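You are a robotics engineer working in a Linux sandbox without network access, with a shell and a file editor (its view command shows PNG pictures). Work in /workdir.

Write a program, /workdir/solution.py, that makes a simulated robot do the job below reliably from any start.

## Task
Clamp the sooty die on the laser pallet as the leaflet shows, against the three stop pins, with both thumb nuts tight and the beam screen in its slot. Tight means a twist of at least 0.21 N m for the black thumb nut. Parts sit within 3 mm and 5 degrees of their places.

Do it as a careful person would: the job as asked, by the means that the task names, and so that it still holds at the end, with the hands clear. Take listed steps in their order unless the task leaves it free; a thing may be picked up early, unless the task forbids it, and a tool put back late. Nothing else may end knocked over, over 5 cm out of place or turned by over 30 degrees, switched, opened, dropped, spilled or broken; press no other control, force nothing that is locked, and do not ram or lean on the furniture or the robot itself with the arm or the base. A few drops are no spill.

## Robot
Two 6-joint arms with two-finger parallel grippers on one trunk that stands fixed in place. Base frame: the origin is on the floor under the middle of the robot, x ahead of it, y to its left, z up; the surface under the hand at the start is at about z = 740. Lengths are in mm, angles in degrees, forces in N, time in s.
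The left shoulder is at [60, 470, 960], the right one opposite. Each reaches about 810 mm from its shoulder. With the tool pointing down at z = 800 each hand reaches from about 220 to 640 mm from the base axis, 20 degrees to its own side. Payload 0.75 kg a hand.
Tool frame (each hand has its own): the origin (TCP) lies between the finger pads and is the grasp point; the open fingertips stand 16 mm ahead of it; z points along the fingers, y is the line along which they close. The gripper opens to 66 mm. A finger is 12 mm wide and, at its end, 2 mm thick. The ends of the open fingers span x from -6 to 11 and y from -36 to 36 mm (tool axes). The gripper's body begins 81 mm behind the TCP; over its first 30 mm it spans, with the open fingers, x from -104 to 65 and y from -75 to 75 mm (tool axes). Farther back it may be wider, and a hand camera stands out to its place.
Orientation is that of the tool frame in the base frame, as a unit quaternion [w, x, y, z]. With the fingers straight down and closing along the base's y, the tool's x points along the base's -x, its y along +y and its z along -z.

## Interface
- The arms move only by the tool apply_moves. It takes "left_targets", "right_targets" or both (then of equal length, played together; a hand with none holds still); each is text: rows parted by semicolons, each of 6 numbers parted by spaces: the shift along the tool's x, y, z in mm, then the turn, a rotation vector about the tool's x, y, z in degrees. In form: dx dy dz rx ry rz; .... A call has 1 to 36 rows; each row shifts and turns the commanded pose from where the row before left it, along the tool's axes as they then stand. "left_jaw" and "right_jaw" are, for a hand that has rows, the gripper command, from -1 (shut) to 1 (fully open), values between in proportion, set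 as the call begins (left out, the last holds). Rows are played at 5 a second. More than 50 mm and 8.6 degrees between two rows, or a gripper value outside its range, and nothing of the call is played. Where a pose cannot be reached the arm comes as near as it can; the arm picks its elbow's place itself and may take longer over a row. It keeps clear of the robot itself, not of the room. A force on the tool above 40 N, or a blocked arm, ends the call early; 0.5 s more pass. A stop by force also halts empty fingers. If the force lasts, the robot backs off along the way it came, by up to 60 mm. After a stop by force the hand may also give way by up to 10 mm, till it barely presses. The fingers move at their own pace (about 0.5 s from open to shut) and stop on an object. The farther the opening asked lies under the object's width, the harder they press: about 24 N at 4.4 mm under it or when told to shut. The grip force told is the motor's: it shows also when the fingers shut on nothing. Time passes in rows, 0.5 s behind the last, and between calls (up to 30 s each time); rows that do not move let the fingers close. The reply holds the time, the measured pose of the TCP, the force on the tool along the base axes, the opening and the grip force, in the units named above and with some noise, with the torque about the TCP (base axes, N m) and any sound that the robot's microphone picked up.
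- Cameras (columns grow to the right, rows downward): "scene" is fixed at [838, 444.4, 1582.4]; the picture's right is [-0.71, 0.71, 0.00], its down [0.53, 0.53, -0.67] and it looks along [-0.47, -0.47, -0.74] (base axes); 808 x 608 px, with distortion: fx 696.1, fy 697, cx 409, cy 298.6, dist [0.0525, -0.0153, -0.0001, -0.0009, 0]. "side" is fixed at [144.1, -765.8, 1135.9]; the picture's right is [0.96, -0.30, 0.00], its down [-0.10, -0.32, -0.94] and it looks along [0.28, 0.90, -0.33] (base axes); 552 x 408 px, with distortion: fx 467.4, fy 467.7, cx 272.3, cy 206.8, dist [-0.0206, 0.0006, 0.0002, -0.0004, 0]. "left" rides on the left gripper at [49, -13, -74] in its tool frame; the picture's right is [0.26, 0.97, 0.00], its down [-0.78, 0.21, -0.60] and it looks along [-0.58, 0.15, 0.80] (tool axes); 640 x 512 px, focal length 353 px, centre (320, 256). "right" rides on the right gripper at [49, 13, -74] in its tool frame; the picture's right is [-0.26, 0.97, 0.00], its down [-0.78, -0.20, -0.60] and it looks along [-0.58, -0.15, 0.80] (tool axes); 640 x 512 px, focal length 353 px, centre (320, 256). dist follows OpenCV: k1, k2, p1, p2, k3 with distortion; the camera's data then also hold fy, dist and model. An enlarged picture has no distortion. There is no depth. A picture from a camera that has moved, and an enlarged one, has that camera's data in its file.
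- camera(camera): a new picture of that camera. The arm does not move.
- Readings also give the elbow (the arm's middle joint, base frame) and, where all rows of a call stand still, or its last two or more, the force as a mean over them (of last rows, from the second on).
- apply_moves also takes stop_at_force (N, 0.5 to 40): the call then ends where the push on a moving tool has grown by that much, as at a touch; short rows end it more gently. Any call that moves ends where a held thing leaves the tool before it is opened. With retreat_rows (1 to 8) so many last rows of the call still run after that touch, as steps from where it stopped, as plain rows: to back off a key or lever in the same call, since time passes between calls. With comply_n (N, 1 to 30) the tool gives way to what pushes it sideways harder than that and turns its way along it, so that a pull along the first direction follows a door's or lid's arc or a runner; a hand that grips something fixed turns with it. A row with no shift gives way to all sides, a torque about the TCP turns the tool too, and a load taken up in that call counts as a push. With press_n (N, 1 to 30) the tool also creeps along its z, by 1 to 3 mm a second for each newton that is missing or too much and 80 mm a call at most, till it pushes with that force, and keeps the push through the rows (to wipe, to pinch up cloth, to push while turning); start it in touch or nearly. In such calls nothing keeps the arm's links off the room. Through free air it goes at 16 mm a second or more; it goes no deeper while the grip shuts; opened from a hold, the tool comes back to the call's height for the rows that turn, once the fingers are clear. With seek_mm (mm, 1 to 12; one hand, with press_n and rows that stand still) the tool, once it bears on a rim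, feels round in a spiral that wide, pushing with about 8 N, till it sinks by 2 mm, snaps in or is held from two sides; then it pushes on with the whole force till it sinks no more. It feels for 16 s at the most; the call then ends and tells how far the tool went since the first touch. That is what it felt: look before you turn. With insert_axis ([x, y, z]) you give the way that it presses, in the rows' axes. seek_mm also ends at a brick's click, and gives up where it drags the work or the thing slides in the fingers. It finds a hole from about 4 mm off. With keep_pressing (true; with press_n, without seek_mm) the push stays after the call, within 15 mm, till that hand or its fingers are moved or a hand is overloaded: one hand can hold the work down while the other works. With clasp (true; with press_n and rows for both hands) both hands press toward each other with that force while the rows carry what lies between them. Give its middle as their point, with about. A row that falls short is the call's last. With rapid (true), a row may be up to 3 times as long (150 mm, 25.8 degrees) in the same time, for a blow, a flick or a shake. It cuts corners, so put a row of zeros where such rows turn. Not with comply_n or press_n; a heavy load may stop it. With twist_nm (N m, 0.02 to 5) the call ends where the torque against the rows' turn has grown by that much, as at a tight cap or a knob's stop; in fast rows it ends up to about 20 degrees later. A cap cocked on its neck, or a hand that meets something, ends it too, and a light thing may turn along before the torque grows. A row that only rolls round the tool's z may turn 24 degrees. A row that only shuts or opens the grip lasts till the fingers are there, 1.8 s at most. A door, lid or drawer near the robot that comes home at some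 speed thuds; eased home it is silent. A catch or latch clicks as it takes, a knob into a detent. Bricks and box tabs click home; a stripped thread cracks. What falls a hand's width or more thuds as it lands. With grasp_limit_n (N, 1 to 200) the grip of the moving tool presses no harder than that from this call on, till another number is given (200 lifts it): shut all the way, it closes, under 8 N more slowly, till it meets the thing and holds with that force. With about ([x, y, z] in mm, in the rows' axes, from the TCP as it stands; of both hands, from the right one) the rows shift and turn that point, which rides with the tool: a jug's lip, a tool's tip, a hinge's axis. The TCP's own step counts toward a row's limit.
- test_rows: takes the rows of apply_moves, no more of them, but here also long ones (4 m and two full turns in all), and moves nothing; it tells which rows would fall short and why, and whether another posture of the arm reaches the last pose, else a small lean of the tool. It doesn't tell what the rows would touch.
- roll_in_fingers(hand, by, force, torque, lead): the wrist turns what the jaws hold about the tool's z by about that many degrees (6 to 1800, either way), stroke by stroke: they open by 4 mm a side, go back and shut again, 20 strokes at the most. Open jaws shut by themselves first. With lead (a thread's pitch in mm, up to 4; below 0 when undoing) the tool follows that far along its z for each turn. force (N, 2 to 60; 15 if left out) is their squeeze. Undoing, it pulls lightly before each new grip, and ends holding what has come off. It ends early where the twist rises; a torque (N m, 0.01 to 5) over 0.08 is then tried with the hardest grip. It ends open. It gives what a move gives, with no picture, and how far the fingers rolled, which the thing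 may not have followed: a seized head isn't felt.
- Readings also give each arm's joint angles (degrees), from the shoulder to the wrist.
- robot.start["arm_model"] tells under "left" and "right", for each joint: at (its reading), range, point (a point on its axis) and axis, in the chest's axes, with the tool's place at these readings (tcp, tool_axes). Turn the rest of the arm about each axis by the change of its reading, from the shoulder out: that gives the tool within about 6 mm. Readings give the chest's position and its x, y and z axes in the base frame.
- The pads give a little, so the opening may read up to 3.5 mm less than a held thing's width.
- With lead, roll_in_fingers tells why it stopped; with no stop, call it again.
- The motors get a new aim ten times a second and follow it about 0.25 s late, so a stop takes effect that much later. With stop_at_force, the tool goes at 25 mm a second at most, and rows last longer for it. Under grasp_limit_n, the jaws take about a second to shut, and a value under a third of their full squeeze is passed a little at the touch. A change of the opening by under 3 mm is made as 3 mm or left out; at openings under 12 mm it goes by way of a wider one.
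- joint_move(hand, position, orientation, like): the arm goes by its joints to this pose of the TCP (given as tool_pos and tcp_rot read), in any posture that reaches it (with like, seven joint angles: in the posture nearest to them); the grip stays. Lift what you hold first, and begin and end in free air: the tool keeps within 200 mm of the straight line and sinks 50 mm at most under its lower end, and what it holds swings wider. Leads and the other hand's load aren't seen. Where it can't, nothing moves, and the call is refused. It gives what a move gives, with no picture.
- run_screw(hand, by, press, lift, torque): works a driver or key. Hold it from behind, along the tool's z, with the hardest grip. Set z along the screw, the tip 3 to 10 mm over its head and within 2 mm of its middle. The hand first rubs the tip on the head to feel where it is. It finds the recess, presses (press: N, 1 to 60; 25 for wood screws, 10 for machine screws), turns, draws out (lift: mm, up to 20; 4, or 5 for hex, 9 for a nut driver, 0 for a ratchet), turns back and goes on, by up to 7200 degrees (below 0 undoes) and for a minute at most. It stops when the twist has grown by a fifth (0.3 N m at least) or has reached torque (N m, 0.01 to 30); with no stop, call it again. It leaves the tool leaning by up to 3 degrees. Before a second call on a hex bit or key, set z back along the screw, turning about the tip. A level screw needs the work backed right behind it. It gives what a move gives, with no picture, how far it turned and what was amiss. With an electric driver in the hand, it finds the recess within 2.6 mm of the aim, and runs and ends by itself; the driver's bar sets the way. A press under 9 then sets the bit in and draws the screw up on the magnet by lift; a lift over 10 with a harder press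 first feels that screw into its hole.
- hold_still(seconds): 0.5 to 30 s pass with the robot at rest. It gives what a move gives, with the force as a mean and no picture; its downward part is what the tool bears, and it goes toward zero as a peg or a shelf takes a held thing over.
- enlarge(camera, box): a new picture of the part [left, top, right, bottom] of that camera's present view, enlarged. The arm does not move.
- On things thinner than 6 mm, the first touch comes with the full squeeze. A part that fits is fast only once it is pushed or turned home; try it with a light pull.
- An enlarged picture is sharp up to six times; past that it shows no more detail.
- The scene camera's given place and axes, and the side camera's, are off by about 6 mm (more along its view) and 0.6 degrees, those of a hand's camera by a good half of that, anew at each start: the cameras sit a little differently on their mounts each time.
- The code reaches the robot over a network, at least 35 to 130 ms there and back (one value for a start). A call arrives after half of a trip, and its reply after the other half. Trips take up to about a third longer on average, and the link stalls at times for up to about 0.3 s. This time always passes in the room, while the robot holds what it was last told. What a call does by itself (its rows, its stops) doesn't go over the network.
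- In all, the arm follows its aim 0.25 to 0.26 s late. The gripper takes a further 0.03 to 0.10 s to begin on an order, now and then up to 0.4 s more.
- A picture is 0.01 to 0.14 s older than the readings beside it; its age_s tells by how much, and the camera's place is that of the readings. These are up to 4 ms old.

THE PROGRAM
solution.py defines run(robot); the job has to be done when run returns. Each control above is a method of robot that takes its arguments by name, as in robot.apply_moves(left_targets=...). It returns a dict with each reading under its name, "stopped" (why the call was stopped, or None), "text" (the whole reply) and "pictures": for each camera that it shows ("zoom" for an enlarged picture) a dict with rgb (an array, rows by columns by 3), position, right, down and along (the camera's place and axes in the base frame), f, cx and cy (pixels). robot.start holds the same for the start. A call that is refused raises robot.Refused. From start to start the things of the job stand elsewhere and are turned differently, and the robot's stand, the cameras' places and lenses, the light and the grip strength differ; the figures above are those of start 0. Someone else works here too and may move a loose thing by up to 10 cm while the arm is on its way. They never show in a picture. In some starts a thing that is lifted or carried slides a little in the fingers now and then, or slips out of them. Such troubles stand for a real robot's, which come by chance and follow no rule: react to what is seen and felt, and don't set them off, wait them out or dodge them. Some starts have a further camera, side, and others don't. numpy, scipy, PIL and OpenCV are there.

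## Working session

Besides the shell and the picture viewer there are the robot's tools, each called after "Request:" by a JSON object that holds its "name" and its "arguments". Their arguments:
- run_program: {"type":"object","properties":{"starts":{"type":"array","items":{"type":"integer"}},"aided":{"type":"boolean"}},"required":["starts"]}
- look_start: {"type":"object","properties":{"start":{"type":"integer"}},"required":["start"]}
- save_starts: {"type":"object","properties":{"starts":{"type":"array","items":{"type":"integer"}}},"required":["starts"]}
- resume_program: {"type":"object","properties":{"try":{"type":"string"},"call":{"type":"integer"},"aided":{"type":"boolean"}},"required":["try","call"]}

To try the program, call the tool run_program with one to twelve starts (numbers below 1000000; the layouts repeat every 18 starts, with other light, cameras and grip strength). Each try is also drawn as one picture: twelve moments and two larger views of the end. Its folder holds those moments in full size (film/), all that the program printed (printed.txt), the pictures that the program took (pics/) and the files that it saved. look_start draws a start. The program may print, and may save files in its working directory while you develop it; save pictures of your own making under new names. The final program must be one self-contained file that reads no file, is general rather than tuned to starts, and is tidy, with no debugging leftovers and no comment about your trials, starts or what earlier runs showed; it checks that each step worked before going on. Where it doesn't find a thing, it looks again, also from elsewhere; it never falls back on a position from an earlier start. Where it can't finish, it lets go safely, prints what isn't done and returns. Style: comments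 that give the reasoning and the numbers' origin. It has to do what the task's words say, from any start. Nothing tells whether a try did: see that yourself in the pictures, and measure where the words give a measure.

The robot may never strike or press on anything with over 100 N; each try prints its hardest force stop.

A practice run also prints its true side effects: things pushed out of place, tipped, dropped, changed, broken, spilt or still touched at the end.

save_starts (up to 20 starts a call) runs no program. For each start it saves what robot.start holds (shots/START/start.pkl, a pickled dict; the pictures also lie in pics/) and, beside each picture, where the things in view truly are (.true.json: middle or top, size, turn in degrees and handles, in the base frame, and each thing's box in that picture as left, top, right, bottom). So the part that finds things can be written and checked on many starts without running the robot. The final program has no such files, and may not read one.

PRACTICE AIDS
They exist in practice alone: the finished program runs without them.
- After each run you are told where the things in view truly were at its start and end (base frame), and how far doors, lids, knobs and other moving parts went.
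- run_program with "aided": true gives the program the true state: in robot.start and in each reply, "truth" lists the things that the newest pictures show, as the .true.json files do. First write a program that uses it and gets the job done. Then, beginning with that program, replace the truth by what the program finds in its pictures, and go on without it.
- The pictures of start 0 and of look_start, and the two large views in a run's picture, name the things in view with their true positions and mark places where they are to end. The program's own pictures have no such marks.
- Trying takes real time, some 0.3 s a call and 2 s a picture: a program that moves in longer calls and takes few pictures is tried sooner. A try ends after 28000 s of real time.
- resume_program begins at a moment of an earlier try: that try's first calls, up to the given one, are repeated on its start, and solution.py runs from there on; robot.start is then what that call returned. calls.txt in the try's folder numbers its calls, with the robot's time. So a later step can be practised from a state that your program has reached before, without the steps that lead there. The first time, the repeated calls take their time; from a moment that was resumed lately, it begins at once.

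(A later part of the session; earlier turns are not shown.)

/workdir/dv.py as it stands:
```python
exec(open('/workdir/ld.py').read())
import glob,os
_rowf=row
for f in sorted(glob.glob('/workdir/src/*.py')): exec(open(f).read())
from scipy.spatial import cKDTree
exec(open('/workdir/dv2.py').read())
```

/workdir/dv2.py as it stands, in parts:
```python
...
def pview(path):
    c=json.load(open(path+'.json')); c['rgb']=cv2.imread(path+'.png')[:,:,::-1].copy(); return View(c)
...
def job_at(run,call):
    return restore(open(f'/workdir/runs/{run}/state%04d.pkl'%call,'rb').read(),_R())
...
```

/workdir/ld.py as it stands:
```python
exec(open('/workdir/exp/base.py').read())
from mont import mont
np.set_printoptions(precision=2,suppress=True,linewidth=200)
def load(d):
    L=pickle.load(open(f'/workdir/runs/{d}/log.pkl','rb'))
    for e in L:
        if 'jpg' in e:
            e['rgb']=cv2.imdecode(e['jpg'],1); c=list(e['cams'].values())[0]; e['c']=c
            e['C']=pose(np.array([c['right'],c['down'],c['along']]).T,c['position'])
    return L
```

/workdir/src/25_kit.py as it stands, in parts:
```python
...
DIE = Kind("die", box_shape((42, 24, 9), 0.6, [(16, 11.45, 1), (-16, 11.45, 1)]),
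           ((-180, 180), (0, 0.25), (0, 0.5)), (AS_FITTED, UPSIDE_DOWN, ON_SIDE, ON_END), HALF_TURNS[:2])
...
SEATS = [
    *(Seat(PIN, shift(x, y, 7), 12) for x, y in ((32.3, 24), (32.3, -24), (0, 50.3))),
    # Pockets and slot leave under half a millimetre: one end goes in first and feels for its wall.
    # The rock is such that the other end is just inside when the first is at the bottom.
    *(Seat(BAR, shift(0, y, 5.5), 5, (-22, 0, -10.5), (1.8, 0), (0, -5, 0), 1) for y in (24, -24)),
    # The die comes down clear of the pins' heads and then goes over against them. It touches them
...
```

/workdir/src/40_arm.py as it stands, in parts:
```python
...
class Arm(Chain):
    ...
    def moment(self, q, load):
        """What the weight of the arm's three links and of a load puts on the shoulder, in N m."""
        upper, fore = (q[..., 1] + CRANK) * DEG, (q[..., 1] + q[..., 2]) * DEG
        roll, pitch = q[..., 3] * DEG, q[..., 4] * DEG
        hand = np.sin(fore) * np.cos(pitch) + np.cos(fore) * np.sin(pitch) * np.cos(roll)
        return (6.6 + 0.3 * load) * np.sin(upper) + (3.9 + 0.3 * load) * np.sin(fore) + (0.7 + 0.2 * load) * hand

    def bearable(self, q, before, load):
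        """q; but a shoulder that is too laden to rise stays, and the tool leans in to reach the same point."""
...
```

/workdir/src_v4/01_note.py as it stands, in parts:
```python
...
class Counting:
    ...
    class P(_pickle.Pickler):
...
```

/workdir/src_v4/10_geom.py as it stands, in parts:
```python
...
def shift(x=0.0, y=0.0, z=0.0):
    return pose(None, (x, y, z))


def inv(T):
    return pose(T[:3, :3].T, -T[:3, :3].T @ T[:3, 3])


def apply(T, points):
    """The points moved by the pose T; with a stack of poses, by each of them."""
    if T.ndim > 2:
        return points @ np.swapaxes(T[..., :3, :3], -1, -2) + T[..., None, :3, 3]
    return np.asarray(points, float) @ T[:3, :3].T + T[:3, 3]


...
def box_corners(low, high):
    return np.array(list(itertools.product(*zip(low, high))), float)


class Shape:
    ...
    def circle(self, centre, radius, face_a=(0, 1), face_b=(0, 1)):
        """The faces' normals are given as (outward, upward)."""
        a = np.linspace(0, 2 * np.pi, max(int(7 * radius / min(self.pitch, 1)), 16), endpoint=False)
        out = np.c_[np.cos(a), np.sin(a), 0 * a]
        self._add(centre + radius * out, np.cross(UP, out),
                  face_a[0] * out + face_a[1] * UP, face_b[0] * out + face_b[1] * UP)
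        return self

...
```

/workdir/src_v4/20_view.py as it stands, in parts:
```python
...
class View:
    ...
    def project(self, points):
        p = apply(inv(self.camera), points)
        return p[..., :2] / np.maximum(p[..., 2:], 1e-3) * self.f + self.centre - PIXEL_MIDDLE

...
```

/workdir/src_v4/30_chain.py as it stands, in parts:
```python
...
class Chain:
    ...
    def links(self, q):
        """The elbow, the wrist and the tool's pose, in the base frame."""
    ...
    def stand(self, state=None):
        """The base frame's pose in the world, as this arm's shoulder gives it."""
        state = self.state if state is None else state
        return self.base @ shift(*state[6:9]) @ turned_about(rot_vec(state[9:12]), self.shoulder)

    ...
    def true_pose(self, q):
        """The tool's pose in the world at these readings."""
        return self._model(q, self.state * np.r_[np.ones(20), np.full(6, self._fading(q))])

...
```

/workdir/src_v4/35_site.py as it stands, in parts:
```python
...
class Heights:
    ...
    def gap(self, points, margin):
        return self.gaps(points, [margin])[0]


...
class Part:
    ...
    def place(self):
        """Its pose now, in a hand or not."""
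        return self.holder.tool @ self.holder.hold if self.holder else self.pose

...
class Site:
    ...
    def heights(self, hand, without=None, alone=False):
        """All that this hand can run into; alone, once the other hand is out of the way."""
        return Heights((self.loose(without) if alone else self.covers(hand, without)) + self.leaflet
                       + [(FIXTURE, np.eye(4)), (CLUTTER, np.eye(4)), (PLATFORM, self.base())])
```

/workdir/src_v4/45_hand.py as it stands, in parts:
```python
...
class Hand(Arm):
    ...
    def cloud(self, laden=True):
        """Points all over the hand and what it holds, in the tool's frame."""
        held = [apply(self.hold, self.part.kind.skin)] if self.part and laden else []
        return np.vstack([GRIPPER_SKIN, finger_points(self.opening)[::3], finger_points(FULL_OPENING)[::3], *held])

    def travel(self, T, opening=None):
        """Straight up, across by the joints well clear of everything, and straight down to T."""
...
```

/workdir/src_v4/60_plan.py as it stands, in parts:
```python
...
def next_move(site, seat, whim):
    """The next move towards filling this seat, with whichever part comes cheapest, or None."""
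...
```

```bash
cd /workdir && cat > dd.py <<'EOF'
import glob,re,sys,numpy as np
np.set_printoptions(precision=2,suppress=True)
def vecs(l): return [np.array(x.split(),float) for x in re.findall(r'\[([^\]]*)\]',l)]
rows=[]
for r in sorted(sum((glob.glob('runs/%s_start*'%n) for n in sys.argv[1:]),[])):
    L=open(r+'/notes.txt').read().split('\n'); on=False
    for l in L:
        if ' MOVE ' in l: on=' die ' in l and '(1, 1)' in l or '(0, 0)' in l; hand=l.split()[3]; D=[]; M=[]
        if not on: continue
        if ' down ' in l: D.append((float(l.split()[3]),vecs(l)[0]))
        if ' measure die' in l: M.append(vecs(l))
        if ' PLACED ' in l:
            t=[d for d in D if d[0]==-0.5][-1][1]; last=D[-1]
            rows.append((hand,t,last[1],M[-1][1]-(0.6,0.6,25)))
            print(r[5:],hand,'touch',t,'last',last[0],last[1],'final',rows[-1][3],'diff',(rows[-1][3]-last[1]))
for h in ('left','right'):
    a=np.array([[x[1],x[2],x[3],x[3]-x[2]] for x in rows if x[0]==h]); print(h,len(a)); print(a.mean(0)); print(a.std(0))
EOF
python dd.py 018 019
```

```text
018_start19 right touch [ 1.1  -0.06 -0.21] last -3.0 [ 1.32  0.34 -0.21] final [ 0.25 -1.22 -0.33] diff [-1.07 -1.56 -0.12]
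018_start21 left touch [-0.62 -0.42  0.02] last -3.0 [-0.13 -0.88  0.1 ] final [-0.04 -1.04  0.37] diff [ 0.09 -0.16  0.27]
018_start22 left touch [-0.18  0.59  0.11] last -3.0 [ 0.14  0.26 -0.08] final [0.44 0.67 0.38] diff [0.3  0.41 0.46]
018_start24 left touch [ 1.32 -0.23  1.36] last -3.0 [ 1.35 -0.71  0.21] final [ 1.05 -0.6   0.26] diff [-0.3   0.11  0.05]
018_start26 left touch [ 0.12 -0.83  0.08] last -3.0 [ 0.71 -1.39  0.08] final [ 0.8  -1.3   0.16] diff [0.09 0.09 0.08]
018_start27 right touch [ 0.23 -0.22  0.13] last -3.0 [ 0.22 -0.22 -0.07] final [-0.56 -1.21  0.13] diff [-0.78 -0.99  0.2 ]
018_start29 right touch [ 0.53 -0.8   1.6 ] last -3.0 [ 0.99 -0.15  0.22] final [ 1.65 -0.86  0.03] diff [ 0.66 -0.71 -0.19]
018_start29 left touch [ 0.55 -0.58  0.41] last -3.0 [ 1.12 -1.17  0.34] final [1.28 0.26 0.26] diff [ 0.16  1.43 -0.08]
018_start31 right touch [0.11 0.02 2.48] last -5.5 [1.02 1.05 0.09] final [ 0.63 -0.21  0.15] diff [-0.39 -1.26  0.06]
018_start32 left touch [ 0.71 -0.26  0.3 ] last -3.0 [ 1.61 -1.05  0.39] final [ 1.49 -0.49  0.32] diff [-0.12  0.56 -0.07]
018_start33 left touch [-0.27  0.28 -0.05] last -3.0 [ 1.72 -1.05 -0.12] final [ 1.31 -0.69  0.03] diff [-0.41  0.36  0.15]
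018_start35 right touch [ 0.22 -0.54 -0.4 ] last -3.0 [ 0.9   0.29 -0.41] final [ 0.35  0.57 -0.06] diff [-0.55  0.28  0.35]
019_start36 right touch [ 0.26  0.32 -0.39] last -3.0 [1.3  1.51 0.9 ] final [ 1.54  1.09 -0.07] diff [ 0.24 -0.42 -0.97]
019_start36 left touch [0.17 0.43 0.06] last -3.0 [ 1.24 -1.21  0.14] final [ 1.91 -0.24  0.01] diff [ 0.67  0.97 -0.13]
019_start36 left touch [ 0.32 -0.74  0.13] last -3.0 [ 0.55 -1.02 -0.08] final [ 1.48 -0.39 -0.01] diff [0.93 0.63 0.07]
019_start37 right touch [ 0.62 -0.78 -0.53] last -3.0 [ 0.86 -0.36 -0.52] final [ 0.08 -0.98 -0.2 ] diff [-0.78 -0.62  0.32]
019_start38 right touch [ 1.08 -0.68  1.34] last -3.0 [ 0.69 -0.58 -0.16] final [ 1.74 -0.84  0.15] diff [ 1.05 -0.26  0.31]
019_start38 right touch [0.76 0.58 0.2 ] last -3.0 [ 1.12  1.05 -0.29] final [2.03 0.86 0.28] diff [ 0.91 -0.19  0.57]
019_start38 right touch [ 0.67 -0.51  0.87] last -3.0 [ 0.87  0.19 -0.16] final [2.06 0.29 0.26] diff [1.19 0.1  0.42]
019_start38 right touch [ 0.38 -0.26 -0.28] last -3.0 [ 0.66 -0.1  -0.42] final [ 1.78 -0.19  0.17] diff [ 1.12 -0.09  0.59]
019_start39 left touch [ 0.42 -0.88  0.33] last -3.0 [ 0.67 -0.91  0.17] final [ 0.83 -0.71  0.46] diff [0.16 0.2  0.29]
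019_start40 left touch [ 1.22 -0.42  3.14] last -3.0 [ 1.66 -0.67  0.76] final [ 1.1  -0.37  0.64] diff [-0.56  0.3  -0.12]
019_start41 right touch [-0.6  -0.23  0.39] last -3.0 [ 0.07  0.7  -0.9 ] final [-0.85 -0.48 -0.2 ] diff [-0.92 -1.18  0.7 ]
019_start43 left touch [ 1.7  -0.55  0.51] last -3.0 [ 1.64 -0.65  0.3 ] final [ 0.99 -0.73  0.24] diff [-0.65 -0.08 -0.06]
019_start44 left touch [-1.07  0.54 -0.43] last -3.0 [ 1.22 -1.66 -0.01] final [ 1.33 -1.41  0.12] diff [0.11 0.25 0.13]
019_start44 left touch [ 0.6  -0.24 -0.06] last -3.0 [ 0.63 -0.47 -0.15] final [-0.11 -0.28  0.45] diff [-0.74  0.19  0.6 ]
019_start45 right touch [0.52 0.57 1.89] last -3.0 [0.97 0.89 0.01] final [-0.41  0.32 -0.2 ] diff [-1.38 -0.57 -0.21]
019_start46 left touch [ 0.68 -0.56  0.76] last -3.0 [ 0.84 -1.03  0.07] final [ 1.11 -0.5   0.2 ] diff [0.27 0.53 0.13]
019_start48 left touch [0.9  0.88 2.03] last -3.0 [ 0.67  0.7  -0.29] final [-0.21  1.97  0.08] diff [-0.88  1.27  0.37]
019_start48 left touch [ 0.67 -0.59  0.03] last -3.0 [ 0.72 -0.51 -0.47] final [0.24 0.11 0.18] diff [-0.48  0.62  0.65]
left 17
[[ 0.43 -0.21  0.51]
 [ 0.96 -0.79  0.08]
 [ 0.88 -0.34  0.24]
 [-0.08  0.45  0.16]]
[[0.68 0.53 0.87]
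 [0.53 0.56 0.28]
 [0.6  0.77 0.17]
 [0.49 0.43 0.24]]
right 13
[[ 0.45 -0.2   0.55]
 [ 0.85  0.35 -0.15]
 [ 0.79 -0.22  0.01]
 [-0.05 -0.57  0.16]]
[[0.43 0.45 0.96]
 [0.35 0.61 0.41]
 [1.01 0.76 0.19]
 [0.9  0.53 0.43]]
```

```bash
cd /workdir && cat > t62.py <<'EOF'
exec(open('dv.py').read())
run='019_start37'
cps=[int(l.split()[3]) for l in open(f'runs/{run}/notes.txt') if ' CHECKPOINT ' in l]
job=job_at(run,cps[5]); site=job.site; seat=SEATS[5]; h=job.hands[1]
part=[p for p in site.parts if p.kind is DIE][0]
m=next_move(site,seat,0)
h.part,h.hold,h.width,h.load,part.holder=part,inv(m.grasp.tool),48,5.0,h; h.opening=48
h.q=h.goal=np.array([45.92,64.61,35.05,29.58,56.77,-57.91]); print(part.place[:3,3])
E=h.true_pose(np.array([51.91,35.36,108.57,-74.76,31.08,113.99])); print((E@h.hold)[:3,3])
T=shift(z=26)@E
def follow(path,**k):
    H=site.heights(h,part); cloud=h.cloud(); before=h.q
    for k,q in enumerate(path):
        b=h.bearable(q,before,5.0); P=h.true_pose(b)
        print(k,q.round(),b.round(),round(h.moment(before,5.0),1),(P@h.hold)[:3,3].round(),'gap',H.gap(apply(P,cloud),5).round(),H.gap(apply(h.true_pose(q),cloud),5).round(),'wrist',apply(h.stand(),h.links(b)[1]).round())
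        before=b
h.follow=follow
h.travel(T)
EOF
python t62.py
```

```text
[-0.69 -2.57 45.19]
[ -37.8  -240.15  -11.53]Traceback (most recent call last):
  File "/workdir/t62.py", line 18, in <module>
    h.travel(T)
    ~~~~~~~~^^^
  File "<string>", line 58, in travel
Trouble: the right hand finds no free way
```

```bash
cd /workdir && sed -i 's/^E=h.true_pose/L=job.hands[0]; L.q=L.goal=L.parking\nE=h.true_pose/' t62.py && python t62.py
```

```text
[-0.69 -2.57 45.19]
[ -37.8  -240.15  -11.53]
0 [ 46.  63.  34.  29.  59. -56.] [ 46.  65.  31.  28.  61. -55.] 13.9 [-1. -3. 65.] gap 28.0 29.0 wrist [   2. -127.  234.]
1 [ 46.  62.  32.  28.  61. -55.] [ 46.  65.  27.  27.  65. -53.] 13.9 [-1. -3. 85.] gap 47.0 49.0 wrist [   3. -127.  254.]
2 [ 46.  62.  29.  27.  64. -53.] [ 46.  65.  23.  26.  69. -51.] 13.9 [ -1.  -3. 107.] gap 69.0 69.0 wrist [   3. -127.  275.]
3 [ 46.  62.  25.  26.  68. -51.] [ 46.  65.  19.  25.  71. -49.] 13.9 [ -1.  -3. 127.] gap 90.0 89.0 wrist [   2. -128.  295.]
4 [ 46.  65.  15.  25.  74. -47.] [ 46.  65.  15.  25.  74. -47.] 13.9 [ -1.  -3. 145.] gap 109.0 109.0 wrist [   1. -129.  312.]
5 [ 46.  64.  16.  24.  73. -46.] [ 46.  65.  15.  24.  74. -45.] 13.9 [  0.  -5. 145.] gap 109.0 108.0 wrist [  -0. -129.  314.]
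6 [ 46.  63.  19.  22.  73. -42.] [ 46.  65.  14.  21.  75. -40.] 13.9 [  3. -10. 145.] gap 106.0 103.0 wrist [  -2. -128.  317.]
7 [ 47.  60.  23.  18.  71. -36.] [ 47.  65.  13.  18.  77. -34.] 13.9 [  6. -17. 145.] gap 104.0 98.0 wrist [  -5. -127.  323.]
8 [ 47.  58.  27.  15.  70. -30.] [ 47.  65.  12.  14.  90. -25.] 13.8 [-17. -52. 133.] gap 59.0 70.0 wrist [  -8. -126.  329.]
9 [ 47.  56.  31.  12.  69. -24.] [ 47.  65.  12.  11.  90. -20.] 13.5 [-11. -58. 130.] gap 57.0 70.0 wrist [ -10. -124.  329.]
10 [ 47.  54.  35.   9.  67. -19.] [ 47.  65.  12.   8.  83. -16.] 13.5 [ 11. -46. 133.] gap 85.0 86.0 wrist [ -12. -122.  327.]
11 [ 48.  52.  39.   5.  66. -13.] [ 48.  65.  12.   5.  96. -10.] 13.7 [-16. -86. 122.] gap 30.0 65.0 wrist [ -14. -120.  329.]
12 [48. 49. 43.  2. 64. -7.] [ 48.  65.  12.   2. 100.  -6.] 13.3 [ -21. -103.  120.] gap 27.0 61.0 wrist [ -16. -118.  329.]
13 [48. 47. 47. -1. 63. -1.] [ 48.  65.  12.  -1. 103.  -2.] 13.2 [ -22. -116.  120.] gap 86.0 60.0 wrist [ -18. -116.  329.]
14 [48. 45. 51. -4. 62.  4.] [ 48.  65.  12.  -4. 106.   1.] 13.1 [ -23. -128.  120.] gap 85.0 57.0 wrist [ -20. -114.  329.]
15 [49. 43. 55. -8. 60. 10.] [ 49.  65.  12.  -7. 108.   4.] 13.0 [ -22. -138.  121.] gap 84.0 57.0 wrist [ -22. -112.  329.]
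16 [ 49.  40.  59. -11.  59.  16.] [ 49.  65.  12. -10. 110.   7.] 13.0 [ -22. -148.  123.] gap 84.0 111.0 wrist [ -24. -111.  329.]
17 [ 49.  38.  64. -14.  58.  22.] [ 49.  65.  12. -13. 111.  10.] 12.9 [ -20. -157.  125.] gap 95.0 112.0 wrist [ -27. -109.  329.]
18 [ 50.  36.  68. -17.  56.  28.] [ 50.  65.  12. -16. 113.  12.] 12.9 [ -19. -165.  128.] gap 107.0 114.0 wrist [ -29. -107.  329.]
19 [ 50.  34.  72. -21.  55.  33.] [ 50.  65.  12. -18. 114.  14.] 12.8 [ -18. -173.  131.] gap 110.0 116.0 wrist [ -31. -105.  329.]
20 [ 50.  31.  76. -24.  54.  39.] [ 50.  65.  12. -21. 115.  15.] 12.8 [ -16. -179.  134.] gap 113.0 72.0 wrist [ -33. -103.  329.]
21 [ 50.  29.  80. -27.  52.  45.] [ 50.  65.  12. -24. 116.  17.] 12.8 [ -15. -186.  137.] gap 116.0 92.0 wrist [ -35. -101.  329.]
22 [ 51.  27.  84. -30.  51.  51.] [ 51.  65.  12. -26. 117.  18.] 12.7 [ -14. -191.  141.] gap 120.0 131.0 wrist [ -37. -100.  329.]
23 [ 51.  25.  88. -34.  50.  56.] [ 51.  65.  12. -29. 120.  18.] 12.7 [ -18. -202.  147.] gap 125.0 146.0 wrist [-40. -98. 329.]
24 [ 51.  22.  92. -37.  48.  62.] [ 51.  65.  15. -32. 122.  18.] 12.6 [ -24. -214.  143.] gap 120.0 149.0 wrist [-40. -94. 316.]
25 [ 51.  20.  96. -40.  47.  68.] [ 51.  65.  36. -31. 112.  25.] 12.5 [ -41. -238.   52.] gap 27.0 151.0 wrist [-43. -92. 205.]
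26 [ 52.  18. 100. -43.  46.  74.] [ 52.  65.  47. -31. 107.  31.] 12.3 [ -59. -261.    7.] gap -19.0 154.0 wrist [ -56. -104.  147.]
27 [ 52.  16. 103. -46.  45.  78.] [ 52.  16. 103. -46.  45.  78.] 11.9 [ -36. -237.  145.] gap 155.0 155.0 wrist [-163. -236.  314.]
28 [ 52.  16. 104. -47.  44.  79.] [ 52.  16. 104. -47.  44.  79.] 9.1 [ -38. -240.  145.] gap 156.0 156.0 wrist [-166. -239.  313.]
29 [ 52.  18. 105. -49.  42.  83.] [ 52.  18. 105. -49.  42.  83.] 9.0 [ -38. -240.  127.] gap 137.0 137.0 wrist [-166. -239.  294.]
30 [ 52.  19. 106. -52.  40.  86.] [ 52.  19. 106. -52.  40.  86.] 9.1 [ -38. -240.  108.] gap 118.0 118.0 wrist [-166. -239.  275.]
31 [ 52.  22. 107. -55.  38.  90.] [ 52.  22. 107. -55.  38.  90.] 9.2 [ -38. -240.   89.] gap 99.0 99.0 wrist [-166. -239.  257.]
32 [ 52.  24. 108. -58.  36.  94.] [ 52.  24. 108. -58.  36.  94.] 9.3 [ -38. -240.   71.] gap 81.0 81.0 wrist [-166. -239.  238.]
33 [ 52.  26. 109. -62.  35.  98.] [ 52.  26. 109. -62.  35.  98.] 9.3 [ -38. -240.   52.] gap 62.0 62.0 wrist [-166. -240.  219.]
34 [ 52.  29. 109. -65.  33. 103.] [ 52.  29. 109. -65.  33. 103.] 9.4 [ -38. -240.   33.] gap 43.0 43.0 wrist [-167. -240.  201.]
35 [ 52.  31. 109. -69.  32. 107.] [ 52.  31. 109. -69.  32. 107.] 9.5 [ -38. -240.   14.] gap 25.0 25.0 wrist [-167. -240.  182.]
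```

```bash
cd /workdir && ls runs/019_start37/film | head -20; python - <<'EOF'
exec(open('/workdir/dv.py').read())
out=[]
for cam in ('scene','side'):
    v=pview('/workdir/start0/pics/000_'+cam); im=v.rgb[:,:,::-1].copy()
    c=box_corners((-200,-640,700),(190,640,835))
    for i in range(8):
        for j in range(i):
            if (c[i]!=c[j]).sum()==1:
                P=np.linspace(c[i],c[j],60); ok=apply(inv(v.camera),P)[:,2]>50
                for u in v.project(P[ok]): cv2.circle(im,tuple(np.clip(u,-9999,9999).astype(int).tolist()),1,(0,0,255),-1)
    out.append(cv2.resize(im,(960,720)))
cv2.imwrite('/workdir/pics/m.png',np.hstack(out))
EOF
```

```text
00_0s.png
01_54s.png
02_110s.png
03_189s.png
04_306s.png
05_474s.png
06_648s.png
07_855s.png
08_1055s.png
09_1298s.png
10_1597s.png
11_1942s.png
```

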